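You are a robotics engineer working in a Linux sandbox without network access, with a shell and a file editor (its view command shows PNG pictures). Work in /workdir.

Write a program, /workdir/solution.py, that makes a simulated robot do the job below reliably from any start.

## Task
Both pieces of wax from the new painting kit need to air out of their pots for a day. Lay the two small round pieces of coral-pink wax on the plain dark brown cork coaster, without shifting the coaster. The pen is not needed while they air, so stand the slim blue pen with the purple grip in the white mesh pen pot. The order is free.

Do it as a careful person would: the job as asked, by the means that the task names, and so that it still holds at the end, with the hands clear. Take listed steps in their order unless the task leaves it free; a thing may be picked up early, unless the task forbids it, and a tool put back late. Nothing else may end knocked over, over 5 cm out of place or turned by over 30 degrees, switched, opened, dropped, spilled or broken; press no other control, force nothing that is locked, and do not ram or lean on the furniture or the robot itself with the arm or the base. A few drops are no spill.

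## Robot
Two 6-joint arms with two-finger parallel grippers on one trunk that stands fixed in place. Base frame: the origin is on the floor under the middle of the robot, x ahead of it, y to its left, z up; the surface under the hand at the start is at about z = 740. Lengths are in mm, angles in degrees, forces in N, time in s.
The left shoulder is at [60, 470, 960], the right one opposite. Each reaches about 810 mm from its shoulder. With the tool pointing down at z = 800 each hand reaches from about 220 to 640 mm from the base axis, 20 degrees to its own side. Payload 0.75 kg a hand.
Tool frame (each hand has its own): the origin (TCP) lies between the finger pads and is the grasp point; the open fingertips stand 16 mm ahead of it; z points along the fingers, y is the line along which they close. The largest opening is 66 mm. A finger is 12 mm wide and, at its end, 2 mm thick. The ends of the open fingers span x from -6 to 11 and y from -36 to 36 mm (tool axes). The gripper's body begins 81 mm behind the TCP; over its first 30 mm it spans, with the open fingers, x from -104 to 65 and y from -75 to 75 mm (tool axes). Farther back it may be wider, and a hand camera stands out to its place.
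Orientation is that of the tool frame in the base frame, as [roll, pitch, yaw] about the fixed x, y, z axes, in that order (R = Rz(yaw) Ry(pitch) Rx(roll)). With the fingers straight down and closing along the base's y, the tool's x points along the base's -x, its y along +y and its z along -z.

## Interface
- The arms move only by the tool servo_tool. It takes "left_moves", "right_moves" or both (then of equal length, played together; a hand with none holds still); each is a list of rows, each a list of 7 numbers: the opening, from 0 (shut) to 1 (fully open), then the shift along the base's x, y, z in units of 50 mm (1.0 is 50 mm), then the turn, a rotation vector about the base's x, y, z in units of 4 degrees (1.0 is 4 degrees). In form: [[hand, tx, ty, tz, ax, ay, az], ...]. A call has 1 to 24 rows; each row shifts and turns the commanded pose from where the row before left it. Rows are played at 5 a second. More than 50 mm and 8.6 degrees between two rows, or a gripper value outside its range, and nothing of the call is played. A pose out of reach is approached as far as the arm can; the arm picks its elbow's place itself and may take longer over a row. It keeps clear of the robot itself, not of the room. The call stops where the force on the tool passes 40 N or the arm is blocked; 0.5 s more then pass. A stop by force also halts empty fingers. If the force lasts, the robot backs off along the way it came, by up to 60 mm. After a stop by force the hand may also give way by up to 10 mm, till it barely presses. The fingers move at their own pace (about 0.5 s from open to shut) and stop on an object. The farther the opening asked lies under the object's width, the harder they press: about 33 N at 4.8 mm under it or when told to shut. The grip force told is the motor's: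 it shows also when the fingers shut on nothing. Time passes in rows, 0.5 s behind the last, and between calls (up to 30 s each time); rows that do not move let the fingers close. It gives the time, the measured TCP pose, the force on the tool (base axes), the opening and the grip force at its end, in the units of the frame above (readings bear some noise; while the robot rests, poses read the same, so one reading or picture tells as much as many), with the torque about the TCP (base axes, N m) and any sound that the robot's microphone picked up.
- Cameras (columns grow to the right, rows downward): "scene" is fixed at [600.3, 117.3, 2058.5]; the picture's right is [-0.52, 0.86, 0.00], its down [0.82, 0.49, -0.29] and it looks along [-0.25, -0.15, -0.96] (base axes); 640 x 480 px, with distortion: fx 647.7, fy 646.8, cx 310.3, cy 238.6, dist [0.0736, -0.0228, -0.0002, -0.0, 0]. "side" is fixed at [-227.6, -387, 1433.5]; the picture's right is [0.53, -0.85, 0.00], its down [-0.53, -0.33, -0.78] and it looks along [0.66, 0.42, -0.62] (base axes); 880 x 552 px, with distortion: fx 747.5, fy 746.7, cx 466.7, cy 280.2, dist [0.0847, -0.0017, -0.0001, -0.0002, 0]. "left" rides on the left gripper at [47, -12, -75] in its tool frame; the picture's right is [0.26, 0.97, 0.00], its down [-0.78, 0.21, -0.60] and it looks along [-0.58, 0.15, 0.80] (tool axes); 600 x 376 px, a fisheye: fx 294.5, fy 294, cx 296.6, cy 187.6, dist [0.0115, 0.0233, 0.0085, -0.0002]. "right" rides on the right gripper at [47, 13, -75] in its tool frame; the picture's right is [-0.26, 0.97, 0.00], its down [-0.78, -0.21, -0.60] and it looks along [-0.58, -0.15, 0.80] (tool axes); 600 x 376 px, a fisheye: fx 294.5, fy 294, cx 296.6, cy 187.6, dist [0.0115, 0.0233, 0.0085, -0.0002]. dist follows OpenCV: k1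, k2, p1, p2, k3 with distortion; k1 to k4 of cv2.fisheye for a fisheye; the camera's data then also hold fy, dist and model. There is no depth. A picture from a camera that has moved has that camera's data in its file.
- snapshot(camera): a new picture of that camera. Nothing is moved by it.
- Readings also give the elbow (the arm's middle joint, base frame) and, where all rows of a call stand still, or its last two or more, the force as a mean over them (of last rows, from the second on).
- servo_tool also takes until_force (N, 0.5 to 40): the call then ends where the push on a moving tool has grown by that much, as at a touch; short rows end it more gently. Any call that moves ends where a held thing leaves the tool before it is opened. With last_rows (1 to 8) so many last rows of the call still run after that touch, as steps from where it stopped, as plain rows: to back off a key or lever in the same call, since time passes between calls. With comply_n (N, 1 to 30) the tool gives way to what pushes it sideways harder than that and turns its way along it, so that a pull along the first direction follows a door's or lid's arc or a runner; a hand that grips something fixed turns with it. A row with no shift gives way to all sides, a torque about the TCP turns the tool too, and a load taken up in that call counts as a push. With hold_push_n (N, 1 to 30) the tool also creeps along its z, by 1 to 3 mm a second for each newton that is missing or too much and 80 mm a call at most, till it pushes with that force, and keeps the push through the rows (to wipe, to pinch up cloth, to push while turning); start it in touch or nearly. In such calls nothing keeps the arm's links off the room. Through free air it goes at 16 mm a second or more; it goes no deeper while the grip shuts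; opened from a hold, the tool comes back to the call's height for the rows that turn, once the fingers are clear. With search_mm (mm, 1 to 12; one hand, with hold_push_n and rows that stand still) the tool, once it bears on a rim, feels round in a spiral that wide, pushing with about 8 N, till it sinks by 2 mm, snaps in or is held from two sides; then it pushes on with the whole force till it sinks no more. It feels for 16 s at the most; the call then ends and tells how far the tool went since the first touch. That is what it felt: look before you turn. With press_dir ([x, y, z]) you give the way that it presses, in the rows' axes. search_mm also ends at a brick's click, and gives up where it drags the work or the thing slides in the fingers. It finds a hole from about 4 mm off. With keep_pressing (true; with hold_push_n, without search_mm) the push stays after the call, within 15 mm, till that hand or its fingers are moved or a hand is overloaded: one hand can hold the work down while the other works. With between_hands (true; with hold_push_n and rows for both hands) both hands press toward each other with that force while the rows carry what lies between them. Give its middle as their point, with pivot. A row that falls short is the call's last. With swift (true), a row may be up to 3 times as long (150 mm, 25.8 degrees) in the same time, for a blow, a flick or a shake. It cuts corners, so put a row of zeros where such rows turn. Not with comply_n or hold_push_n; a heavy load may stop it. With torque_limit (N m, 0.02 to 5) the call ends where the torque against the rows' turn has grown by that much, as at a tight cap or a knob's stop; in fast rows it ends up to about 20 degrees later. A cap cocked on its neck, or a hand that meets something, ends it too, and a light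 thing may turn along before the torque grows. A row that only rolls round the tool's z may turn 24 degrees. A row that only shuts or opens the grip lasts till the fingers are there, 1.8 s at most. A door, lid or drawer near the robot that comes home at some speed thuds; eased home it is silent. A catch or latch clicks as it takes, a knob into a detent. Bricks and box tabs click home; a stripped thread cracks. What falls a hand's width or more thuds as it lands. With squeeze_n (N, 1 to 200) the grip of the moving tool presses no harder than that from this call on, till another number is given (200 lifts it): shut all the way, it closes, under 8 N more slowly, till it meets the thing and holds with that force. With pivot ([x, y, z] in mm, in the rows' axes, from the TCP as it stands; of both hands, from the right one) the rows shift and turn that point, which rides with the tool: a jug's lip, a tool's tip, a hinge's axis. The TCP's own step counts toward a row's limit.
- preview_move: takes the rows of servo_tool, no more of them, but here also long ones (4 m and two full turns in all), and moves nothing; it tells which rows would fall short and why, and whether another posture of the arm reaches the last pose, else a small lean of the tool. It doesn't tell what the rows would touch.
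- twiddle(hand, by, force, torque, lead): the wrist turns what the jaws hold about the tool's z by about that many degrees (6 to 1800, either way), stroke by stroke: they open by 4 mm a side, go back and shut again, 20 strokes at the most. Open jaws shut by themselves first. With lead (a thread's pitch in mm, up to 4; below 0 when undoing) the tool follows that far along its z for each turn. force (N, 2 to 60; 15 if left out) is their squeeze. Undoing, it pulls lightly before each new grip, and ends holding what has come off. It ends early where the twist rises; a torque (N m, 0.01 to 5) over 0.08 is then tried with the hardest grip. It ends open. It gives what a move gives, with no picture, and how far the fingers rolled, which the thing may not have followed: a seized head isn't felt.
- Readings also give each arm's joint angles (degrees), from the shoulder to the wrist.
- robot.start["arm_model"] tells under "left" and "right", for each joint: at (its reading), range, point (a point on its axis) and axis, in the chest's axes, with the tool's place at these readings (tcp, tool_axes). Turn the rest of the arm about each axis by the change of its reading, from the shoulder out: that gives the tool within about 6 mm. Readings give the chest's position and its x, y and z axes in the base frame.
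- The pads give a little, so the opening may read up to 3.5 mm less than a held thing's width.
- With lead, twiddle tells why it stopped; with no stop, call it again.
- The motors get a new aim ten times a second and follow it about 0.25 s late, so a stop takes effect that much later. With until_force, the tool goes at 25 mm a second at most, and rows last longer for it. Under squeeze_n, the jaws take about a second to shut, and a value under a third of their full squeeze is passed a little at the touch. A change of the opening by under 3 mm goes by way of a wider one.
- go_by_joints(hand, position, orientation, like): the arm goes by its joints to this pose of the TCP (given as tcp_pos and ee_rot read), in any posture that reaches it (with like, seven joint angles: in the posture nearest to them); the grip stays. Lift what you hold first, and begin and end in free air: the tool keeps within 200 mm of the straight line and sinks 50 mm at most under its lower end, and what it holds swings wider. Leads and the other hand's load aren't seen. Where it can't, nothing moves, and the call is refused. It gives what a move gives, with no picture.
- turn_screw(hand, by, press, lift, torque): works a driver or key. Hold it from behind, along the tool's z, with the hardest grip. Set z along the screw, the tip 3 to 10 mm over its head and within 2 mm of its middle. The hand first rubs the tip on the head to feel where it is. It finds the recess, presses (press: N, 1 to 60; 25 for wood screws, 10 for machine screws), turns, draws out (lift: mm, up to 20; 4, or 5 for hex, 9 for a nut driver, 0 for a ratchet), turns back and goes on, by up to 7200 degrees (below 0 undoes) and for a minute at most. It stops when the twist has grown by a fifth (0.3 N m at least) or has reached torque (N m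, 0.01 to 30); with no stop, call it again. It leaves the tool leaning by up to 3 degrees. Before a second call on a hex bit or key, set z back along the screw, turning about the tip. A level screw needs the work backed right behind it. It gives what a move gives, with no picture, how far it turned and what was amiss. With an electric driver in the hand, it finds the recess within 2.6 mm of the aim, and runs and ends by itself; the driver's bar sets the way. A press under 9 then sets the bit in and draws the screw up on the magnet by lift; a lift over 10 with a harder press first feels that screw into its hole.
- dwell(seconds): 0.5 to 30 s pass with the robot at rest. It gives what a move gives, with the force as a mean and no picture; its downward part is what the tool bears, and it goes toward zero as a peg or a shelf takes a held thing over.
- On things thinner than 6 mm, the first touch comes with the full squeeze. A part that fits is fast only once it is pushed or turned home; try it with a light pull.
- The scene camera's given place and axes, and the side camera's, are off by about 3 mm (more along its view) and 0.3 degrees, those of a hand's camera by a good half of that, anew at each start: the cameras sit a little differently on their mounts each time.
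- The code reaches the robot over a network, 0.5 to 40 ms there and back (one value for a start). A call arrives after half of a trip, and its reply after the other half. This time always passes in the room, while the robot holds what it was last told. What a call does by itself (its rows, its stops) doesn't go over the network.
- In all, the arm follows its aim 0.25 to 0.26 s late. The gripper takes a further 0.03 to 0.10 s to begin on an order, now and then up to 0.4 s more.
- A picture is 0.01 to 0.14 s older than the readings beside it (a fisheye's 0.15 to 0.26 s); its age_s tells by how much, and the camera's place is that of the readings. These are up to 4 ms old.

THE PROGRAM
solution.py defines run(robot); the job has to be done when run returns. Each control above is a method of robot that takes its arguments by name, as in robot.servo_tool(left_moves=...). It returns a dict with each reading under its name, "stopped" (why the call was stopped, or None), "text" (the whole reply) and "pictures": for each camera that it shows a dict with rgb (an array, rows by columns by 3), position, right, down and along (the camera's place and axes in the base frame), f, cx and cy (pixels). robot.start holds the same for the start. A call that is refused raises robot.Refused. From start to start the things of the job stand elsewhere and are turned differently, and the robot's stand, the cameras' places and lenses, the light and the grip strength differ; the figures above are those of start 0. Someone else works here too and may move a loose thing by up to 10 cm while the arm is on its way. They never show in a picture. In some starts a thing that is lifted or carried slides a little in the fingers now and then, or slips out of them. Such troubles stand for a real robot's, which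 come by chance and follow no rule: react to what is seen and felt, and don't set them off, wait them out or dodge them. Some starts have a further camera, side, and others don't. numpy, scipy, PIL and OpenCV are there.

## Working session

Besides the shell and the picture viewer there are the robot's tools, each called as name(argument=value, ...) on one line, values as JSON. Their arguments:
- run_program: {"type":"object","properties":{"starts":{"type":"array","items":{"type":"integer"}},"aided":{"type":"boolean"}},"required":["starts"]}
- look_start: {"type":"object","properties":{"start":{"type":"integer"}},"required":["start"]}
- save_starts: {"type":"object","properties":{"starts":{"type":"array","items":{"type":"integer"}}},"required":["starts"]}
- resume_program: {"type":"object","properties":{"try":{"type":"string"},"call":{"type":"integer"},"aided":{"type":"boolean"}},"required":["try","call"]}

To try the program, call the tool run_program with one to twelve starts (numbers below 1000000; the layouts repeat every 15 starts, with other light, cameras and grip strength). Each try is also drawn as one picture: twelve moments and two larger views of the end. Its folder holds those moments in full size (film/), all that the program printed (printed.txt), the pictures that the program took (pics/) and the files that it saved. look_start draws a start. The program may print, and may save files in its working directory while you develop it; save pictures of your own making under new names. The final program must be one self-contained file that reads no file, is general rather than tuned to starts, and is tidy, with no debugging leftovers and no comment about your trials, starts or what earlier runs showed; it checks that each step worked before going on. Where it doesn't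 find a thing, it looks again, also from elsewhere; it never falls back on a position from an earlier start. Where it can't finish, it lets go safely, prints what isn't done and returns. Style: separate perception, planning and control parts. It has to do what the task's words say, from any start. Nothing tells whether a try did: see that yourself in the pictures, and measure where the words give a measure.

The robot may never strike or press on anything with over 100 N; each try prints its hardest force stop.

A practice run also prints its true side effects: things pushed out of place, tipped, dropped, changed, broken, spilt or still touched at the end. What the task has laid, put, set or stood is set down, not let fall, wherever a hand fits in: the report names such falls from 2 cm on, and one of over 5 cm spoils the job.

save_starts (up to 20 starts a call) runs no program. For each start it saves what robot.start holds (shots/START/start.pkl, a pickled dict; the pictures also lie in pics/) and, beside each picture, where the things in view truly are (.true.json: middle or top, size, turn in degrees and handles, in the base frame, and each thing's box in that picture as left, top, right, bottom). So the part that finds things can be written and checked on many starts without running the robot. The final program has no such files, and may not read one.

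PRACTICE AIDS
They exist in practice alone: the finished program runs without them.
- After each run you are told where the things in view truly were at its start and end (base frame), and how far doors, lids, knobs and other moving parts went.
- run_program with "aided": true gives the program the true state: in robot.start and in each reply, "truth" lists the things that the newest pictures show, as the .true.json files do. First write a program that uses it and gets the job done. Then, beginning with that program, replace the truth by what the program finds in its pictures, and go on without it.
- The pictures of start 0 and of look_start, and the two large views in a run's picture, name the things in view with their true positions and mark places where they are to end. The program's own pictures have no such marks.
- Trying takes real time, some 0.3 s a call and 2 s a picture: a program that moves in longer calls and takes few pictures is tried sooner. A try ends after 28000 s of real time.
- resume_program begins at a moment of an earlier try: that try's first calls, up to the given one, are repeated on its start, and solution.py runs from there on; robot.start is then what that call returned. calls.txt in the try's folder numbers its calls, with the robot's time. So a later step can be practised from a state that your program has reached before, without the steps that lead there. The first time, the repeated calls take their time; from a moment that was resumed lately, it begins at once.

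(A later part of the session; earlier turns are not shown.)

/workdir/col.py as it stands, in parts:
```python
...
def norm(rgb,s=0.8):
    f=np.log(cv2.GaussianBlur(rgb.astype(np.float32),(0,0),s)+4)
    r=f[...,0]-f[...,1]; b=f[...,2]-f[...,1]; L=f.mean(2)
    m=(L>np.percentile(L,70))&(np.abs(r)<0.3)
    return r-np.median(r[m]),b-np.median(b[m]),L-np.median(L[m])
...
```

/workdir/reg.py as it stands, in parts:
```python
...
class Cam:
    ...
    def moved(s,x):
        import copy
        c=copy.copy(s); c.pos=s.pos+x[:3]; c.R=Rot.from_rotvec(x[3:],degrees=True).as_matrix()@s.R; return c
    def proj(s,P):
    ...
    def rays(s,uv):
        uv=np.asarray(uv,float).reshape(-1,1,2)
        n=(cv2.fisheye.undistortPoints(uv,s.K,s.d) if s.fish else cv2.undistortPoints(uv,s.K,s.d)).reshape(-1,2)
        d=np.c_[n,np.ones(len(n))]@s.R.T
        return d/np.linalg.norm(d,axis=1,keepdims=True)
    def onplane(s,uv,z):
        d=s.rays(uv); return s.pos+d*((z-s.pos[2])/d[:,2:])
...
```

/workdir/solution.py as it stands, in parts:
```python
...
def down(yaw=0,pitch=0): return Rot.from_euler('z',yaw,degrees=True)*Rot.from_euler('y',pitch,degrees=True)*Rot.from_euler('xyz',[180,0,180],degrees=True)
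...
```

```bash
cd /workdir; cat > gt.py <<'E'
from col import *
import sys
def contour(ch,thr,seed,bad,rad=45):
    m=(ch>thr).astype(np.uint8); n,l,st,ce=cv2.connectedComponentsWithStats(m)
    c=[k for k in range(1,n) if st[k,4]>40 and np.linalg.norm(ce[k]-seed)<rad]
    if not c: return None
    k=max(c,key=lambda k:st[k,4]); m=(l==k).astype(np.uint8)
    cs=max(cv2.findContours(m,cv2.RETR_EXTERNAL,cv2.CHAIN_APPROX_NONE)[0],key=len)[:,0]
    if bad[cs[:,1],cs[:,0]].mean()>0.05: return None
    gy,gx=np.gradient(ch); g=np.c_[gx[cs[:,1],cs[:,0]],gy[cs[:,1],cs[:,0]]]; n=np.linalg.norm(g,axis=1)+1e-6
    st=np.clip((thr-ch[cs[:,1],cs[:,0]])/n,-1,1)
    return cs+g/n[:,None]*st[:,None]
def cyl(pos,d,c,r,z0,z1):
    a=pos[:2]+d[:,:2]*((z0-pos[2])/d[:,2:])-c; b=pos[:2]+d[:,:2]*((z1-pos[2])/d[:,2:])-c
    e=b-a; t=np.clip(-(a*e).sum(1)/((e*e).sum(1)+1e-9),0,1)
    return np.linalg.norm(a+e*t[:,None],axis=1)-r
def cent(cs):
    M=cv2.moments(cs.astype(np.float32)); return np.array([M['m10'],M['m01']])/M['m00']
def alltruth(i):
    D={}
    for j in range(i%15,20,15):
      for f in glob.glob(f'shots/{j}/pics/*.true.json'):
        for t in json.load(open(f))['things']:
            if 'centre' in t: D[t['name'],tuple(t['centre'])]=t
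    return list(D.values())
def truepose(c,truth,x0):
    r,b,L=norm(c.rgb); bad=cv2.dilate(((L<-1.7)&(b>-0.2)&(b<0.2)&(r<0.3)).astype(np.uint8),np.ones((5,5)))>0; bad[:3]=1;bad[-3:]=1;bad[:,:3]=1;bad[:,-3:]=1
    obs=[]; pts=[]; c0=c.moved(x0)
    for t in truth:
        p=np.array(t['centre'],float); seed=c0.proj(p)
        if t['name'] in('blue drill pen','pink drill pen'):
            u=np.array([np.cos(np.radians(t['yaw'])),np.sin(np.radians(t['yaw'])),-0.035])
            cs=contour(b+0.3*r,0.36,c0.proj(p-14*u),bad)
            if cs is not None and 'blue' in t['name']: pts.append((cent(cs),p-14*u))
            if 'blue' in t['name']:
                cs=contour(-r,0.25,c0.proj(p+28*u),bad)
                if cs is not None and cv2.contourArea(cs.astype(np.float32))>0.6*48*8.4*(294/np.linalg.norm(p-c.pos))**2*0.6: pts.append((cent(cs),p+28*u))
            continue
        if 'pink wax' in t['name']: cs=contour(r,0.36,seed,bad); g=(13,740.5,746.5)
        elif 'coaster' in t['name']: cs=contour(-L*(cv2.dilate((b<-0.25).astype(np.uint8),np.ones((5,5)))),0.62,seed,bad); g=(41,740,745)
        elif 'dish' in t['name']: cs=contour(cv2.GaussianBlur(b-r,(0,0),0.8),0.085,seed,bad); g=(40.5,755,756)
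        else: continue
        if cs is None or len(cs)<20: continue
        d=c.rays(cs[::max(1,len(cs)//40)])
        f=least_squares(lambda v:cyl(c0.pos+[0,0,v[2]],Rot.from_rotvec(x0[3:],degrees=True).apply(d),v[:2],*g),[p[0],p[1],0],loss='soft_l1',f_scale=0.5)
        if np.median(np.abs(f.fun))<0.025*g[0]+0.25 and abs(f.x[2])<45: obs.append((d,p[:2],g))
    def res(x):
        R=Rot.from_rotvec(x[3:6],degrees=True)
        return np.concatenate([cyl(c.pos+x[:3],R.apply(d),p,g[0]+x[6+k],*g[1:])*200/np.linalg.norm(c.pos-[*p,740]) for k,(d,p,g) in enumerate(obs)]+[(c.moved(x[:6]).proj(P)-uv) for uv,P in pts]+[x[6:]/0.15,(x[:3]-x0[:3])/25,(x[3:6]-x0[3:])/8])
    n=len(obs)+len(pts)/2
    if n<2.5: return None,n,0
    x=least_squares(res,np.r_[x0,np.zeros(len(obs))]).x
    f=least_squares(res,x,loss='soft_l1',f_scale=0.5)
    return f.x[:6],n,np.median(np.abs(f.fun))
if __name__=='__main__':
  out=[]
  for run in sys.argv[1:]:
    L=pickle.load(open(run+'/log.pkl','rb')); truth=alltruth(int(run.split('start')[1])); x0={'left':np.zeros(6),'right':np.zeros(6)}
    for k,e in enumerate(L):
        h=e['hand']
        if h not in e['snap']['pictures'] or e['tag']=='touch': continue
        c=Cam(e['snap']['pictures'][h]); x,n,err=truepose(c,truth,x0[h]*0.5)
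        if x is None or err>0.4: continue
        x0[h]=x
        m=e['move']; tcp=np.array(m[h+'_tcp_pos']); Rt=Rot.from_euler('xyz',m[h+'_ee_rot'],degrees=True)
        dR=Rot.from_rotvec(x[3:],degrees=True); dt=c.pos+x[:3]+dR.apply(tcp-c.pos)-tcp
        q=np.array(m[h+'_joint angles'])[[0,1,3,4,5,6]]
        W=Rot.from_euler('z',q[0]*(1 if h=='right' else -1),degrees=True).inv()
        out.append((run,h,q,x[3:],dt,k,n))
        print(run[-2:],k,h[0],q.round().astype(int),'R',W.apply(x[3:]),'tcp',W.apply(dt),n,round(err,2))
  pickle.dump(out,open('gt.pkl','wb'))
E
python3 gt.py runs/004_start0 runs/004_start15 runs/003_start9 runs/003_start10 | sed 's/  */ /g'
```

```text
t0 13 r [53 41 48 7 94 78] R [ 1.2 -3.1 1.6] tcp [ 7.7 16.2 2.3] 3.0 0.08
t0 19 r [34 33 62 27 84 90] R [ 3.1 -3.7 0.4] tcp [7. 1.9 5.9] 3.5 0.1
t0 20 r [ 41 -12 124 4 55 -15] R [ 0.7 -3.4 0.8] tcp [-1.2 11.7 7.3] 3.5 0.18
t0 24 r [48 13 88 1 82 1] R [ 1.8 -4.9 1.9] tcp [-3.8 12.5 -3.2] 2.5 0.14
t0 26 r [51 20 77 4 87 62] R [ 2.3 -4.3 1.9] tcp [ 1. 12.1 1.5] 4.0 0.16
t0 28 r [ 46 41 45 12 89 114] R [ 1.9 -5.2 1.7] tcp [-0.6 9.5 6.7] 4.0 0.07
t0 30 r [ 50 -2 118 -8 50 31] R [-1.6 -1.7 0.8] tcp [ 8. 23.5 2.4] 3.0 0.13
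t0 34 l [ 63 56 14 -27 121 -76] R [-3.4 4.7 -1.5] tcp [-3.6 1.3 1.8] 4.0 0.14
t0 41 l [ 57 54 27 -8 116 -31] R [-3. 3.3 -2. ] tcp [-5.5 3.6 2.9] 3.0 0.11
15 15 r [ -5 8 114 34 70 -116] R [ 2.7 -2.3 -1.8] tcp [ 0.5 -3.3 -11.2] 3.0 0.2
15 19 r [34 33 62 27 83 90] R [ 2. -4.2 0.5] tcp [1.1 2.7 7.5] 3.5 0.1
15 20 r [ 40 -12 124 5 55 -16] R [-1.2 -4.7 0.8] tcp [-4.7 20.5 5.2] 2.5 0.14
15 24 r [48 13 88 1 82 1] R [ 0.8 -4.2 1.6] tcp [-0.9 18.8 1.4] 2.5 0.08
15 28 r [ 46 42 44 13 89 114] R [ 1.8 -5. 1.8] tcp [-4.4 7.5 8.5] 4.0 0.06
15 29 r [ 13 -11 123 21 58 -66] R [ 1. -5.7 0.1] tcp [-7.6 3.5 0.7] 2.5 0.21
15 39 l [ 29 -4 122 30 48 -66] R [-1.5 0.3 -1.5] tcp [-6.7 -0.9 5.2] 2.5 0.12
t9 1 r [ 43 10 107 0 65 -19] R [ 1.6 1.3 -3. ] tcp [-4.3 6.8 8.7] 3.0 0.16
t9 3 r [46 20 89 1 73 -2] R [ 1.3 1.2 -2.6] tcp [-2.8 7.6 6.3] 2.5 0.11
t9 4 r [55 23 83 0 74 54] R [ 3.4 1.1 -1.9] tcp [-5.1 0.4 4.8] 4.0 0.13
t9 11 r [ 43 16 99 1 66 -11] R [ 1. 1.2 -2.9] tcp [-3.1 7.3 7.7] 3.0 0.2
t9 12 r [ 52 4 104 1 78 2] R [-5.1 2. -4.6] tcp [ 3.8 41.2 -2.7] 3.0 0.2
t9 25 l [58 48 40 1 93 31] R [-3.2 -2.1 0.7] tcp [-2.1 -7.6 8.7] 3.0 0.12
t9 27 l [58 26 83 0 72 64] R [-1.1 -3.1 1.5] tcp [ -2.6 -13.2 4.5] 2.5 0.1
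t9 28 l [62 46 45 8 90 78] R [-2.3 -3.4 0.9] tcp [ -2.9 -10.4 6.1] 3.0 0.11
t9 30 l [50 22 82 2 82 8] R [6. 6.7 5.3] tcp [ 35.3 -47.3 3.6] 2.5 0.17
t9 33 l [51 31 62 3 91 34] R [-3.7 -2.4 1.2] tcp [-1.8 -6.8 5. ] 3.0 0.11
t9 34 l [51 32 61 3 91 34] R [-2.9 -3.2 1.1] tcp [ -5.7 -10.2 4.8] 4.0 0.12
t9 35 l [51 34 61 3 92 34] R [-2.6 -3.7 1.2] tcp [ -6.6 -10.8 3.4] 4.0 0.13
t9 36 l [51 33 62 3 91 33] R [-2.9 -3.3 1.2] tcp [-5.8 -9.6 3.9] 4.0 0.12
t9 37 l [50 33 62 4 91 34] R [-2.9 -3.2 1.3] tcp [ -4.9 -10.2 4.4] 3.0 0.11
t9 38 l [50 33 61 3 92 34] R [-2.6 -3.5 1.1] tcp [ -8. -10.8 4. ] 4.0 0.13
t9 39 l [50 33 61 3 92 34] R [-3.2 -2.8 1.2] tcp [-3.6 -8.2 4.4] 3.0 0.12
10 4 r [55 22 84 0 74 58] R [-3.7 1.2 3.2] tcp [ 4.1 -0.8 -0.6] 4.0 0.13
10 10 r [46 19 84 8 85 42] R [-2.8 1. 3.4] tcp [ 4.6 -2.7 -1. ] 3.0 0.13
10 25 l [58 50 37 1 94 32] R [ 1.4 -2.2 -0.8] tcp [ 0.9 -6.1 -1.5] 5.0 0.13
10 31 l [63 46 45 1 89 53] R [ 1.5 -2.5 -1. ] tcp [ 0.3 -6.9 -2. ] 4.0 0.17
10 33 l [51 31 61 4 92 42] R [ 0.1 -1.1 -1.1] tcp [ 4.4 -0.7 -1.3] 2.5 0.11
10 34 l [51 32 61 4 91 42] R [ 0.1 -1.1 -1. ] tcp [ 3.8 -2.1 -1.1] 2.5 0.11
```

```bash
cd /workdir; cat > potv.py <<'E'
from gt import *
def potpos(i):
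    for j in range(i%15,20,15):
      for f in glob.glob(f'shots/{j}/pics/*.true.json'):
        for t in json.load(open(f))['things']:
            if t['name']=='pen pot' and 'top' in t: return np.array(t['top'][:2])
if __name__=='__main__':
  ims=[]
  for i,cam in [(0,'scene'),(1,'scene'),(3,'scene'),(4,'scene'),(5,'scene'),(6,'scene'),(7,'scene'),(9,'scene'),(11,'scene'),(13,'scene'),(14,'scene'),(17,'scene'),(0,'right'),(2,'right'),(3,'right'),(6,'right'),(7,'right'),(8,'right')]:
    s=pickle.load(open(f'shots/{i}/start.pkl','rb')); c=Cam(s['pictures'][cam]); p=potpos(i)
    X,Y=np.meshgrid(np.arange(-80,80,0.66),np.arange(-80,80,0.66),indexing='ij')
    uv=c.proj(np.dstack([X+p[0],Y+p[1],X*0+836])).astype(np.float32)
    im=cv2.remap(c.rgb,uv[...,0],uv[...,1],cv2.INTER_CUBIC).astype(float); m=np.median(im,axis=(0,1))
    ims.append(np.clip((im/m-1)*260+150,0,255).astype(np.uint8))
  cv2.imwrite('v/a.png',np.vstack([np.hstack(ims[k:k+6]) for k in (0,6,12)])[:,:,::-1])
  print([tuple(potpos(i).astype(int).tolist()) for i in range(15)])
E
python3 potv.py
```

```text
[(521, -271), (575, -232), (482, -118), (473, -197), (592, -134), (541, -220), (498, -201), (497, -163), (437, -195), (558, -252), (644, -288), (682, -186), (528, -165), (547, -165), (517, -208)]
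```

View /workdir/v/a.png

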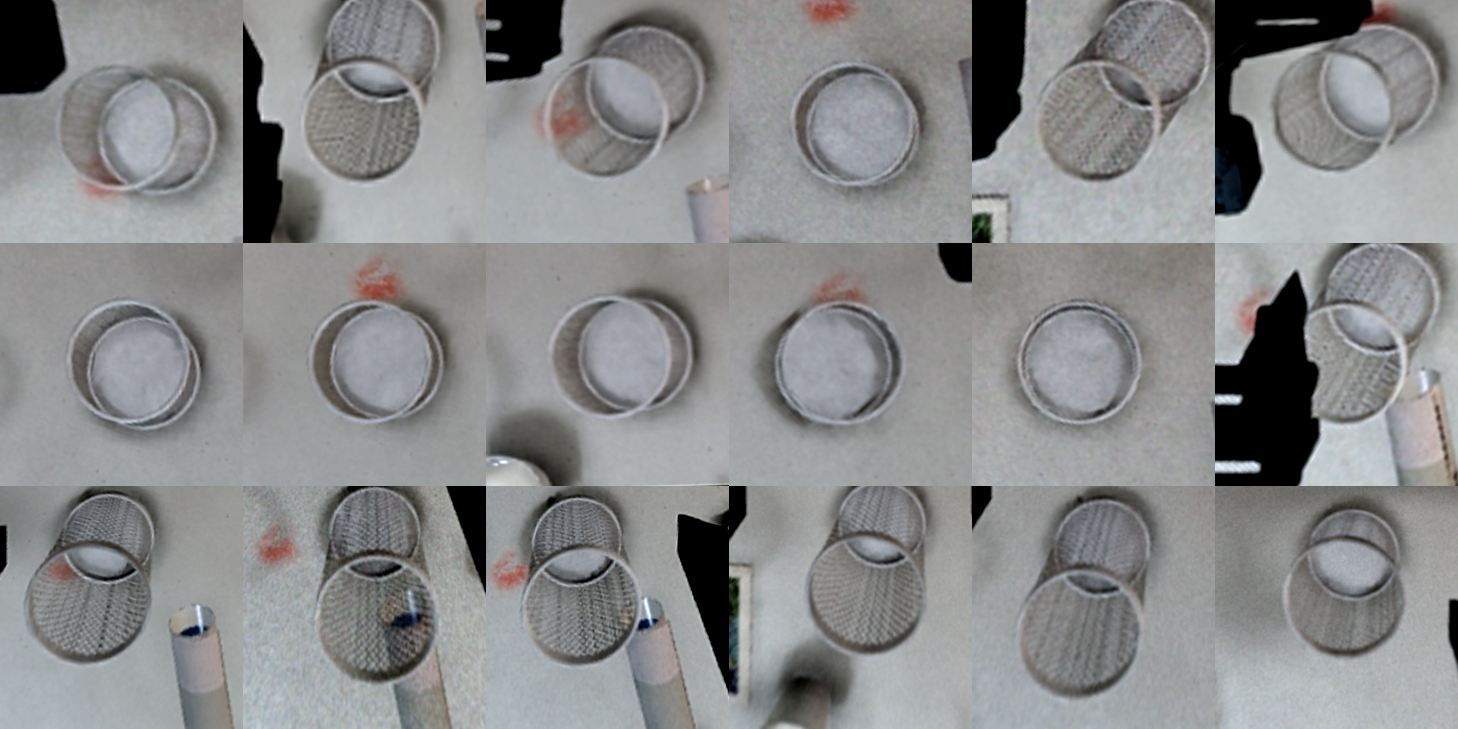

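```bash
cd /workdir; python3 - <<'E'
from col import *
ims=[]
for i,h,y in[(0,'right',-33),(3,'right',-33),(0,'left',33)]:
    s=pickle.load(open(f'shots/{i}/start.pkl','rb')); c=Cam(s['pictures'][h])
    R=Rot.from_euler('xyz',s[h+'_ee_rot'],degrees=True); p=np.array(s[h+'_tcp_pos'])
    Z,X=np.meshgrid(np.arange(-80,30,0.25),np.arange(-50,55,0.25),indexing='ij')
    P=np.dstack([X,X*0+y,Z]); uv=c.proj(R.apply(P.reshape(-1,3)).reshape(P.shape)+p).astype(np.float32)
    im=cv2.remap(c.rgb,uv[...,0],uv[...,1],cv2.INTER_CUBIC); im=(255*(im/255.)**0.45).astype(np.uint8)
    for k in range(-80,30,10): cv2.line(im,(0,(k+80)*4),(419,(k+80)*4),(0,200,0) if k else (255,0,0)); cv2.putText(im,str(k),(0,(k+80)*4+12),0,0.4,(255,255,0))
    for k in range(-50,55,10): cv2.line(im,((k+50)*4,0),((k+50)*4,439),(0,200,0) if k else (255,0,0)); cv2.putText(im,str(k),((k+50)*4,435),0,0.4,(255,0,0))
    ims.append(im)
cv2.imwrite('v/a.png',np.hstack(ims)[:,:,::-1])
# platform edge height by triangulation of scene views
s=pickle.load(open('shots/2/start.pkl','rb')); a=Cam(s['pictures']['scene'])
s=pickle.load(open('shots/11/start.pkl','rb')); b=Cam(s['pictures']['scene'])
for z in (700,740,780,830,860,900): print(z,a.onplane([[320,279]],z),b.onplane([[230,171]],z),b.onplane([[230,171+36]],740))
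E
```

```text
700 [[185.6   3.  700. ]] [[ 144.5 -183.2  700. ]] [[ 249.  -168.2  740. ]]
740 [[186.1   3.8 740. ]] [[ 164.2 -175.6  740. ]] [[ 249.  -168.2  740. ]]
780 [[186.5   4.6 780. ]] [[ 183.9 -167.9  780. ]] [[ 249.  -168.2  740. ]]
830 [[187.1   5.5 830. ]] [[ 208.6 -158.3  830. ]] [[ 249.  -168.2  740. ]]
860 [[187.5   6.1 860. ]] [[ 223.4 -152.6  860. ]] [[ 249.  -168.2  740. ]]
900 [[187.9   6.9 900. ]] [[ 243.1 -144.9  900. ]] [[ 249.  -168.2  740. ]]
```

View /workdir/v/a.png

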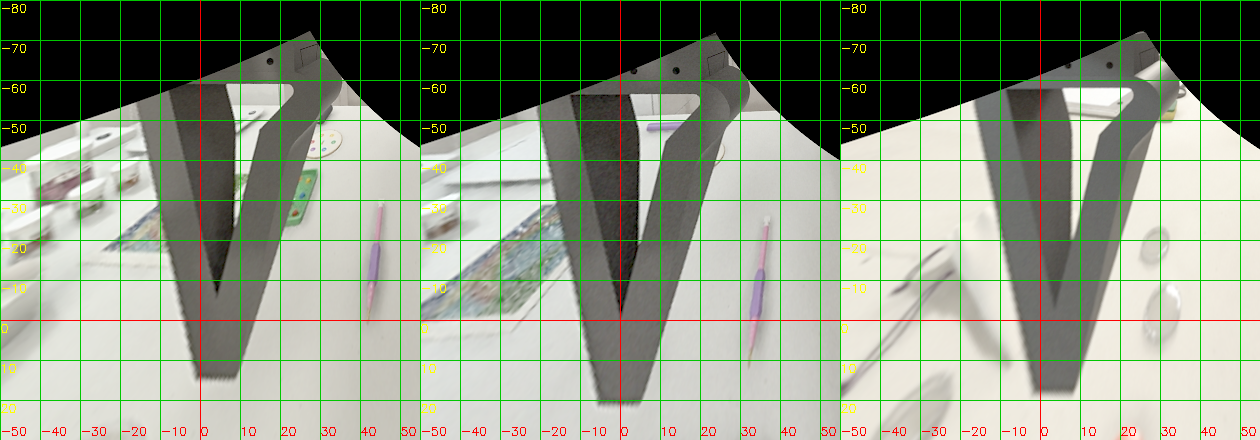

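```bash
cd /workdir; mkdir -p src; cat > src/0_head.py <<'E'
"""Lay two pieces of wax on a cork coaster and stand a blue pen in a mesh pot.

The overhead camera maps the table. Each hand then closes in on its target with
its own camera and finds the last millimetres of height by a light touch. The
table is mapped anew after every step, so whatever was moved, lost or misplaced
simply comes up as a step again.

Lengths are in mm and angles in degrees, in the robot's base frame.
"""

import itertools
from dataclasses import dataclass, field

import cv2
import numpy as np
from scipy.optimize import least_squares
from scipy.spatial.transform import Rotation

TABLE_Z = 740.0
WORK_AREA = ((190.0, 780.0), (-520.0, 520.0))
UP = np.array([0.0, 0.0, 1.0])

WAX_COUNT, WAX_RADIUS, WAX_HEIGHT = 2, 13.0, 7.0
COASTER_RADIUS, COASTER_HEIGHT = 41.0, 5.0
POT_RADIUS, POT_HEIGHT, POT_FLOOR = 40.0, 98.0, 4.0
# Stations along the pen, from its metal tip (-) to its white back end (+).
PEN_TIP, PEN_BACK = -57.0, 68.0
PEN_AXIS_HEIGHT, PEN_SLOPE = 6.0, -0.033


class Setback(Exception):
    """A step did not go as planned; the table has to be looked at again."""


def turn(axis, degrees):
    return Rotation.from_euler(axis, degrees, degrees=True).as_matrix()


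def turn_vector(matrix):
    return Rotation.from_matrix(matrix).as_rotvec(degrees=True)


def turn_matrix(vector):
    return Rotation.from_rotvec(vector, degrees=True).as_matrix()


def direction(degrees):
    return turn("z", degrees)[:, 0]


def bearing(vector):
    return float(np.degrees(np.arctan2(vector[1], vector[0])))


def apart(a, b):
    """Distance between points as seen from above."""
    return np.linalg.norm(np.asarray(a)[..., :2] - np.asarray(b)[..., :2], axis=-1)


E
cat > src/1_perception.py <<'E'
# ============================================================== perception


def upright_rings(radius, heights, count=36):
    angles = np.linspace(0, 2 * np.pi, count, endpoint=False)
    return np.array([[radius * np.cos(a), radius * np.sin(a), z] for z in heights for a in angles])


def pen_part(profile):
    """Surface points of a part of the lying pen, from its (station, radius) profile."""
    angles = np.linspace(0, 2 * np.pi, 12, endpoint=False)
    return np.array([[s, r * np.cos(a), PEN_AXIS_HEIGHT + PEN_SLOPE * s + r * np.sin(a)]
                     for s, r in profile for a in angles])


# A shape names, for each colour, its convex parts; its origin lies on what it rests on.
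WAX_SHAPE = {"coral": [upright_rings(WAX_RADIUS, (0.5, WAX_HEIGHT - 0.5))]}
COASTER_SHAPE = {"cork": [upright_rings(COASTER_RADIUS, (0.0, COASTER_HEIGHT))]}
PEN_SHAPE = {
    "purple": [pen_part([(-32, 5.0), (-29, 6.7), (1, 6.7), (4, 5.0)])],
    "blue": [pen_part([(-48, 1.5), (-32, 4.2)]), pen_part([(4, 4.2), (52, 4.2)])],
}
PEN_GRIP_STATION, PEN_BARREL_STATION = -14.0, 28.0


@dataclass
class Sighting:
    """A thing's origin, its heading and how well the picture agrees with it."""
    place: np.ndarray
    heading: float = 0.0
    quality: float = 1.0


def grown(mask, pixels):
    kernel = cv2.getStructuringElement(cv2.MORPH_ELLIPSE, (2 * pixels + 1,) * 2)
    return cv2.dilate(mask.astype(np.uint8), kernel) > 0


class View:
    """One picture: its camera geometry, and its colours relative to the table's."""

    def __init__(self, picture):
        self.position = np.array(picture["position"], float)
        axes = np.column_stack([picture["right"], picture["down"], picture["along"]])
        self.axes = Rotation.from_matrix(axes).as_matrix()
        self.focal = np.array([picture["f"], picture.get("fy", picture["f"])], float)
        self.centre = np.array([picture["cx"], picture["cy"]], float)
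        self.dist = np.array(picture.get("dist", np.zeros(5)), float)
        self.on_hand = picture.get("model") == "fisheye"
        self.height_doubt = 15.0 if self.on_hand else 3.0

        logs = np.log(cv2.GaussianBlur(picture["rgb"].astype(np.float32), (0, 0), 0.8) + 4)
        red, blue, light = logs[..., 0] - logs[..., 1], logs[..., 2] - logs[..., 1], logs.mean(2)
        table = light >= np.percentile(light, 70)
        self.red, self.blue, self.light = (c - np.median(c[table]) for c in (red, blue, light))
        red, blue, light = self.red, self.blue, self.light
        self.masks = {
            "coral": (red > 0.38) & (blue < 0.05) & (light > -2.0),
            "cork": (blue < -0.2) & (red < 0.33) & (light < -0.6) & (light > -2.3),
            "purple": (blue > 0.27) & (red > 0.02) & (blue > red) & (light > -2.0),
            "blue": (red < -0.2) & (blue > 0.03) & (light > -2.0),
        }
        coloured = np.any(list(self.masks.values()), axis=0)
        dark = ((light < -1.35) & ~grown(coloured, 1)).astype(np.uint8)
        self.robot = cv2.morphologyEx(dark, cv2.MORPH_OPEN, np.ones((5, 5))) > 0
        self.hidden = grown(self.robot, 4)
        self.hidden[[0, 1, -2, -1], :] = self.hidden[:, [0, 1, -2, -1]] = True

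    def project(self, points):
        x, y, z = np.moveaxis((np.asarray(points, float) - self.position) @ self.axes, -1, 0)
        off_axis = np.hypot(x, y) + 1e-9
        if self.on_hand:
            radius, terms = np.arctan2(off_axis, z), self.dist[:4]
        else:
            radius, terms = np.minimum(off_axis / np.maximum(z, 1e-6), 1.3), self.dist[[0, 1, 4]]
        scale = radius * np.polyval([*terms[::-1], 1.0], radius ** 2) / off_axis
        return np.stack([x * scale, y * scale], axis=-1) * self.focal + self.centre

    def on_plane(self, pixel, z):
        """Where a pixel's ray meets a level plane; None if it hardly points down."""
        undistort = cv2.fisheye.undistortPoints if self.on_hand else cv2.undistortPoints
        flat = ((np.asarray(pixel, float) - self.centre) / self.focal).reshape(1, 1, 2)
        ray = self.axes @ np.append(undistort(flat, np.eye(3), self.dist), 1.0)
        if ray[2] > -0.2 * np.linalg.norm(ray):
            return None
        return self.position + ray * (z - self.position[2]) / ray[2]

    def pixels_per_mm(self, point):
        return self.focal[0] / np.linalg.norm(point - self.position)

    def plan(self, layers, xs, ys, z):
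        """Layers of the picture laid onto a level grid, and which cells are in sight."""
        grid = np.stack(np.broadcast_arrays(xs[:, None], ys[None, :], z), axis=-1)
        pixels = self.project(grid).astype(np.float32)
        laid = [cv2.remap(layer.astype(np.float32), pixels, None, cv2.INTER_LINEAR)
                for layer in (*layers, ~self.hidden)]
        return laid[:-1], laid[-1] > 0.99


def blobs(view, colour):
    """(middle pixel, mask) of each patch of a colour."""
    count, labels, stats, middles = cv2.connectedComponentsWithStats(view.masks[colour].astype(np.uint8))
    return [(middles[k], labels == k) for k in range(1, count) if stats[k, cv2.CC_STAT_AREA] >= 12]


def outline(mask, ignored):
    contours, _ = cv2.findContours(mask.astype(np.uint8), cv2.RETR_EXTERNAL, cv2.CHAIN_APPROX_NONE)
    pixels = np.concatenate(contours)[:, 0]
    return pixels[~ignored[pixels[:, 1], pixels[:, 0]]].astype(float)


def convex_hull(pixels):
    return pixels[cv2.convexHull(pixels.astype(np.float32), returnPoints=False).ravel()]


def outside_by(pixels, corners):
    """Signed distance of pixels from the convex hull of corners."""
    hull = convex_hull(corners)
    edges = np.roll(hull, -1, axis=0) - hull
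    normals = edges[:, ::-1] * [1, -1] / (np.linalg.norm(edges, axis=1, keepdims=True) + 1e-9)
    return (pixels @ normals.T - (hull * normals).sum(1)).max(1)


def fit_shape(view, shape, outlines, placing, guess, doubt):
    """Fit a shape's silhouette to the outlines seen, which are given by colour.

    placing(values, points) puts the shape's points into the base frame; guess and
    doubt are the prior on its values. Returns the values, the share of the outlines
    that fits, and the share of the silhouette that they bear out.
    """
    total = sum(len(pixels) for pixels in outlines.values())
    samples = {colour: pixels[::1 + total // 160] for colour, pixels in outlines.items() if len(pixels)}
    prior, spread = np.append(guess, -0.5), np.append(doubt, 0.3)

    def gaps(values):
        return np.concatenate([
            np.min([outside_by(pixels, view.project(placing(values, part))) for part in shape[colour]], axis=0)
            for colour, pixels in samples.items()]) - values[-1]

    def misfit(steps, scale):
        gap = gaps(prior + steps)
        return np.append(np.sign(gap) * scale * np.sqrt(np.log1p((gap / scale) ** 2)) / 1.5, steps / spread)

    steps = np.zeros(len(prior))
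    for scale in (8.0, 1.5):
        steps = least_squares(misfit, steps, args=(scale,), max_nfev=25, xtol=1e-4, ftol=1e-4).x
    values = prior + steps
    girth = sum(cv2.arcLength(convex_hull(view.project(placing(values, part))).astype(np.float32), True)
                for parts in shape.values() for part in parts)
    fitting = np.mean(np.abs(gaps(values)) < 0.9 + 0.003 * girth)
    return values[:-1], fitting, fitting * total / (0.9 * girth)


def lying(values, points):
    """Placing by x, y, z and heading."""
    cos, sin = np.cos(np.radians(values[3])), np.sin(np.radians(values[3]))
    return points @ np.array([[cos, sin, 0], [-sin, cos, 0], [0, 0, 1]]) + values[:3]


def fit_lying(view, shape, outlines, place, heading=0.0):
    """A sighting of a shape lying near a place, or None if the outlines don't bear it out."""
    if sum(len(pixels) for pixels in outlines.values()) < 10:
        return None
    values, fitting, borne_out = fit_shape(view, shape, outlines, lying, [*place[:2], TABLE_Z, heading],
                                           [100.0, 100.0, view.height_doubt, 30.0])
    if fitting < 0.65 or borne_out < 0.4 or abs(values[2] - TABLE_Z) > 3 * view.height_doubt:
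        return None
    return Sighting(values[:3], values[3], fitting * min(borne_out, 1.0))


def in_work_area(place):
    return place is not None and all(low < v < high for v, (low, high) in zip(place, WORK_AREA))


def sized_like(view, mask, place, area, most=2.5):
    return 0.12 < mask.sum() / (area * view.pixels_per_mm(place) ** 2) < most


def split_touching(mask):
    """One mask for each round lobe of a patch."""
    depth = cv2.distanceTransform(mask.astype(np.uint8), cv2.DIST_L2, 5)
    count, cores = cv2.connectedComponents((depth > 0.8 * depth.max()).astype(np.uint8))
    if count != 3:
        return [mask]
    first, second = (cv2.distanceTransform((cores != k).astype(np.uint8), cv2.DIST_L2, 5) for k in (1, 2))
    return [mask & (first <= second), mask & (first > second)]


def find_waxes(view):
    """Evenly coral discs of the right size on a plain ground."""
    plain = view.masks["cork"] | ((view.light > -0.9) & (np.hypot(view.red, view.blue) < 0.25))
    found = []
    for middle, patch in blobs(view, "coral"):
        place = view.on_plane(middle, TABLE_Z + WAX_HEIGHT / 2)
        if not in_work_area(place) or not sized_like(view, patch, place, np.pi * WAX_RADIUS ** 2, 4.0):
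            continue
        around = grown(patch, 6) & ~grown(patch, 3) & ~view.hidden
        if (np.percentile(view.red[patch], 75) < 0.58 or np.median(view.blue[patch]) < -0.4
                or plain[around].sum() < 0.6 * around.sum()):
            continue
        for lobe in split_touching(patch):
            place = view.on_plane(np.argwhere(lobe).mean(0)[::-1], TABLE_Z + WAX_HEIGHT / 2)
            edge = outline(lobe, view.hidden | grown(patch & ~lobe, 2))
            if place is not None:
                found.append(fit_lying(view, WAX_SHAPE, {"coral": edge}, place))
    return sorted(filter(None, found), key=lambda wax: -wax.quality)


def find_coasters(view):
    ignored = view.hidden | grown(view.masks["coral"], 3)
    found = []
    for middle, patch in blobs(view, "cork"):
        place = view.on_plane(middle, TABLE_Z + COASTER_HEIGHT)
        if in_work_area(place) and sized_like(view, patch, place, np.pi * COASTER_RADIUS ** 2):
            found.append(fit_lying(view, COASTER_SHAPE, {"cork": outline(patch, ignored)}, place))
    return sorted(filter(None, found), key=lambda coaster: -coaster.quality)


def pen_outlines(view, grip, blue):
    return {"purple": outline(grip, view.hidden), "blue": outline(blue, view.hidden | grown(grip, 4))}


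def find_pens(view):
    """Lying pens whose purple grip has a blue barrel next to it."""
    blue_patches = blobs(view, "blue")
    found = []
    for middle, grip in blobs(view, "purple"):
        place = view.on_plane(middle, TABLE_Z + PEN_AXIS_HEIGHT)
        if not in_work_area(place) or not sized_like(view, grip, place, 36 * 13):
            continue
        next_to = grown(grip, 5)
        touching = [(pixel, patch) for pixel, patch in blue_patches if (patch & next_to).any()]
        if not touching:
            continue
        blue = np.any([patch for _, patch in touching], axis=0)
        barrel = view.on_plane(max(touching, key=lambda blob: blob[1].sum())[0], place[2])
        if barrel is None:
            continue
        outlines, fits = pen_outlines(view, grip, blue), []
        for heading in (bearing(barrel - place), bearing(place - barrel)):
            origin = place - PEN_GRIP_STATION * direction(heading)
            fits.append(fit_lying(view, PEN_SHAPE, outlines, origin, heading))
        found.append(max(filter(None, fits), key=lambda pen: pen.quality, default=None))
    return sorted(filter(None, found), key=lambda pen: -pen.quality)


def ring_scores(view, xs, ys, z, radius):
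    """For each grid cell: how well the edges on a level circle round it follow that circle."""
    cell = xs[1] - xs[0]
    (light,), seen = view.plan([view.light], xs, ys, z)
    seen &= ~view.plan([grown(np.any(list(view.masks.values()), axis=0), 3)], xs, ys, z)[0][0].astype(bool)
    along_x, along_y = np.gradient(cv2.GaussianBlur(light, (0, 0), 0.8 / cell), float(cell))
    energy = cv2.GaussianBlur(along_x ** 2 + along_y ** 2, (0, 0), 1.5 / cell) + 0.015 ** 2
    offsets = np.arange(-int(48 / cell), int(48 / cell) + 1) * cell
    dx, dy = np.meshgrid(offsets, offsets, indexing="ij")
    ring = np.exp(-0.5 * ((np.hypot(dx, dy) - radius) / 1.8) ** 2)
    ring, twice = ring / ring.sum(), 2 * np.arctan2(dy, dx)

    def summed(layer, kernel):
        return cv2.filter2D((layer * seen).astype(np.float32), -1, kernel, borderType=cv2.BORDER_CONSTANT)

    score = (summed((along_x ** 2 - along_y ** 2) / energy, ring * np.cos(twice))
             + summed(2 * along_x * along_y / energy, ring * np.sin(twice)))
    return score / np.maximum(summed(1.0, ring), 0.7)


def find_pots(view, near=None):
    """The pot, by its rim and its foot ring together, over a floor that is white."""
    area = WORK_AREA if near is None else [(v - 170, v + 170) for v in near[:2]]
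    xs, ys = (np.arange(low, high, 1.5) for low, high in area)
    best = Sighting(None, quality=0.0)
    for z in TABLE_Z + (np.arange(-20.0, 21.0, 4.0) if view.on_hand else np.zeros(1)):
        rim = ring_scores(view, xs, ys, z + POT_HEIGHT - 2, POT_RADIUS - 1)
        foot = ring_scores(view, xs, ys, z + 8, POT_RADIUS - 1.5)
        layers, seen = view.plan([view.blue - view.red, view.light], xs, ys, z + POT_FLOOR)
        share = cv2.blur(seen.astype(np.float32), (31, 31)) + 1e-3
        bluish, light = (cv2.blur(np.clip(layer, -1, 0.2) * seen, (31, 31)) / share for layer in layers)
        score = np.sqrt(np.maximum(rim, 0) * np.maximum(foot, 0)) * ((bluish < 0.11) & (light > -0.85))
        i, j = np.unravel_index(score.argmax(), score.shape)
        if score[i, j] > best.quality:
            best = Sighting(np.array([xs[i], ys[j], z]), quality=float(score[i, j]))
    return [best] if best.quality > 0.3 else []


E
cat > build.sh <<'E'
#!/bin/sh
cd /workdir; cat src/[0-9]*.py > solution.py
E
chmod +x build.sh; ./build.sh
cat > tperc.py <<'E'
import sys,pickle,time,numpy as np
import solution as S
from gt import alltruth
from potv import potpos
np.set_printoptions(precision=1,suppress=True,linewidth=200)
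def report(v,i,pot=True):
    T=alltruth(i); out=[]
    for name,f,key in(('wax',S.find_waxes,'piece of pink wax'),('coa',S.find_coasters,'round cork coaster'),('pen',S.find_pens,'blue drill pen'),('pot',S.find_pots,None)):
        if name=='pot' and not pot: continue
        tr=[t for t in T if t['name']==key] if key else [dict(centre=[*potpos(i),0],yaw=0)]
        for s in (f(v,potpos(i)) if name=='pot' and v.on_hand else f(v)):
            t=min(tr,key=lambda t:S.apart(t['centre'],s.place)); e=s.place-[*t['centre'][:2],740]
            out.append(f"{name}{'!!' if np.linalg.norm(e[:2])>(45 if v.on_hand else 14) else ''}({e[0]:.0f},{e[1]:.0f},{e[2]:.0f}"+(f",{(s.heading-t['yaw']+180)%360-180:.0f}d" if name=='pen' else '')+f" q{s.quality:.2f})")
    return ' '.join(out)
if __name__=='__main__':
  for cam in sys.argv[1].split(','):
    for i in range(int(sys.argv[2]),int(sys.argv[3])):
        s=pickle.load(open(f'shots/{i}/start.pkl','rb'))
        if cam not in s['pictures']: continue
        t=time.time(); r=report(S.View(s['pictures'][cam]),i); print(cam[:2],i,r,f'{time.time()-t:.1f}s')
E
python3 tperc.py scene,right 0 20
```

```text
sc 0 wax(4,-3,-0 q0.89) wax(4,-3,-0 q0.89) pen(4,-4,-0,-0d q0.46) pot(2,-4,0 q0.42) 0.3s
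sc 1 wax(1,-2,-0 q0.90) wax(1,-2,-0 q0.90) coa(1,-2,-2 q0.90) pen(1,-1,-0,-0d q0.75) pot(-1,-2,0 q0.55) 0.3s
sc 2 wax(-3,4,-0 q0.91) wax(-2,1,-0 q0.87) coa(-2,2,-3 q0.91) pen(-2,2,-0,-0d q0.76) pot(-4,4,0 q0.55) 0.3s
sc 3 wax(-3,-4,-0 q0.87) coa(-2,-4,-1 q0.75) pen(0,-3,-0,1d q0.49) pot(-4,-0,0 q0.51) 0.3s
sc 4 wax(1,-0,-0 q0.86) wax(1,0,-0 q0.80) coa(1,0,-2 q0.92) pen(-0,-1,-0,-1d q0.48) pot(-2,4,0 q0.50) 0.3s
sc 5 wax(-1,1,-0 q0.91) wax(-2,1,-0 q0.85) coa(-1,1,-2 q0.95) pen(-1,1,-0,-0d q0.71) pot(0,2,0 q0.48) 0.3s
sc 6 wax(-6,-1,-0 q0.90) wax(-4,-1,-0 q0.90) coa(-4,-1,-1 q0.61) pen(-8,-3,-0,-0d q0.54) pot(-8,-4,0 q0.48) 0.3s
sc 7 wax(-3,3,-0 q0.88) wax(-3,3,-0 q0.88) coa(-3,3,-2 q0.93) pen(-3,3,-0,-1d q0.46) pot(-1,6,0 q0.60) 0.3s
sc 8 wax(-1,-1,-0 q0.92) wax(-0,-3,-0 q0.89) coa(-0,-2,-3 q0.94) pen(-1,0,-1,-1d q0.77) pot(-2,-1,0 q0.66) 0.3s
sc 9 wax(-2,2,-0 q0.92) wax(-2,2,-0 q0.88) coa(-2,2,-1 q0.93) pen(0,8,-0,1d q0.43) pot(-4,5,0 q0.60) 0.3s
sc 10 wax(1,-1,-0 q0.86) wax(0,0,-0 q0.85) wax!!(310,-86,0 q0.55) coa(1,-1,-1 q0.94) pen(3,1,-0,-1d q0.69) pot(-2,0,0 q0.46) 0.3s
sc 11 wax(-7,-2,-0 q0.90) wax(-5,-2,-0 q0.88) coa(-6,-2,-2 q0.92) pen(-4,-1,-0,0d q0.73) pot(-6,5,0 q0.62) 0.3s
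sc 12 wax(8,-5,-0 q0.87) wax(9,-7,-0 q0.87) coa(8,-5,-1 q0.93) pen(8,-8,-0,1d q0.67) pot!!(12,-8,0 q0.44) 0.2s
sc 13 wax(-3,-5,-0 q0.90) wax(-3,-6,-0 q0.87) coa(-3,-5,-1 q0.93) pot(0,-10,0 q0.58) 0.2s
sc 14 wax(-1,-12,-0 q0.91) wax(-1,-11,-0 q0.87) coa(-2,-12,-2 q0.93) pen(-1,-9,-0,-1d q0.66) pot(-2,-10,0 q0.56) 0.3s
sc 15 wax(3,-4,-0 q0.86) wax(3,-5,-0 q0.86) pen(2,-6,-0,-0d q0.61) pot!!(242,-94,0 q0.35) 0.3s
sc 16 wax(-4,-2,-0 q0.92) wax(-3,-3,-0 q0.51) coa(-5,-2,-1 q0.53) pen(-5,-2,-0,-0d q0.70) pot(-6,-2,0 q0.64) 0.3s
sc 17 wax(0,5,-0 q0.88) wax(2,4,-0 q0.88) wax!!(320,-141,0 q0.57) coa(2,4,-2 q0.88) pen(0,4,-0,-0d q0.66) pot(-1,3,0 q0.58) 0.3s
sc 18 wax(6,-6,-0 q0.91) wax(6,-4,-0 q0.87) coa(6,-5,-1 q0.93) pen(9,-8,-0,0d q0.59) pot(6,-6,0 q0.47) 0.3s
sc 19 wax(-6,-7,-0 q0.93) wax(-5,-9,-0 q0.93) coa(-6,-6,-1 q0.97) pen(-5,-9,-0,1d q0.44) pot(-2,-4,0 q0.57) 0.3s
ri 0 coa(9,-16,-35 q0.98) pot(-6,-23,4 q0.60) 0.3s
ri 1 coa(-2,29,-21 q0.65) pot(-8,6,12 q0.59) 0.3s
ri 2 wax(8,7,-2 q0.96) coa(10,17,-9 q0.98) pen(9,9,-11,0d q0.84) pot(1,7,8 q0.64) 0.4s
ri 3 wax(-5,-33,-17 q0.94) pen(12,-36,-4,3d q0.85) pot(1,-20,-4 q0.53) 0.3s
ri 4 pen(-7,15,-7,0d q0.45) pot(-14,12,4 q0.68) 0.3s
ri 5 wax(2,8,-5 q0.97) coa(6,19,-7 q0.64) pot(-8,1,8 q0.59) 0.3s
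ri 6 pot(-12,12,4 q0.66) 0.3s
ri 7 wax(19,-10,-10 q0.94) wax!!(278,251,-5 q0.40) coa(22,2,-31 q0.98) pen(16,-12,-10,0d q0.84) pot(10,-8,8 q0.58) 0.3s
ri 8 pot(-11,6,8 q0.65) 0.3s
ri 9 wax(14,-3,-13 q0.96) wax(9,11,-29 q0.61) coa(11,7,-30 q0.82) pen(18,-6,-10,3d q0.90) pot(6,4,16 q0.64) 0.4s
ri 10 wax(-1,19,1 q0.80) wax(15,35,-7 q0.52) coa(7,19,-2 q0.98) pot(-22,1,0 q0.59) 0.3s
ri 11 wax(-19,21,-2 q0.97) wax(1,39,-4 q0.89) coa(-12,30,-2 q0.97) pen(-24,20,-7,-2d q0.86) pot(-30,6,-16 q0.48) 0.4s
ri 12 wax(-8,16,-11 q0.92) wax(-8,26,-8 q0.83) pen(-11,13,-12,0d q0.53) pot(-16,13,-4 q0.55) 0.3s
ri 13 wax(6,-0,-9 q0.97) pen(-1,-3,-7,-3d q0.88) pot(-11,-11,0 q0.61) 0.4s
ri 14 coa(-5,29,2 q0.99) pen(-10,14,-17,-0d q0.75) pot(-16,16,4 q0.59) 0.3s
ri 15 wax(10,-24,-29 q0.89) wax(2,-21,-12 q0.76) coa(10,-12,-37 q0.96) pen(-2,-22,-8,-2d q0.70) pot(-6,-20,4 q0.58) 0.3s
ri 16 coa(-3,17,-15 q0.70) pot(-6,4,8 q0.62) 0.3s
ri 17 wax(12,5,-5 q0.96) coa(17,19,-15 q0.99) pen(13,7,-13,0d q0.84) pot(6,4,8 q0.57) 0.3s
ri 18 pot(-26,-29,20 q0.49) 0.3s
ri 19 coa(-15,29,1 q0.99) pen(-11,16,-10,0d q0.78) pot(-14,22,-8 q0.62) 0.3s
```

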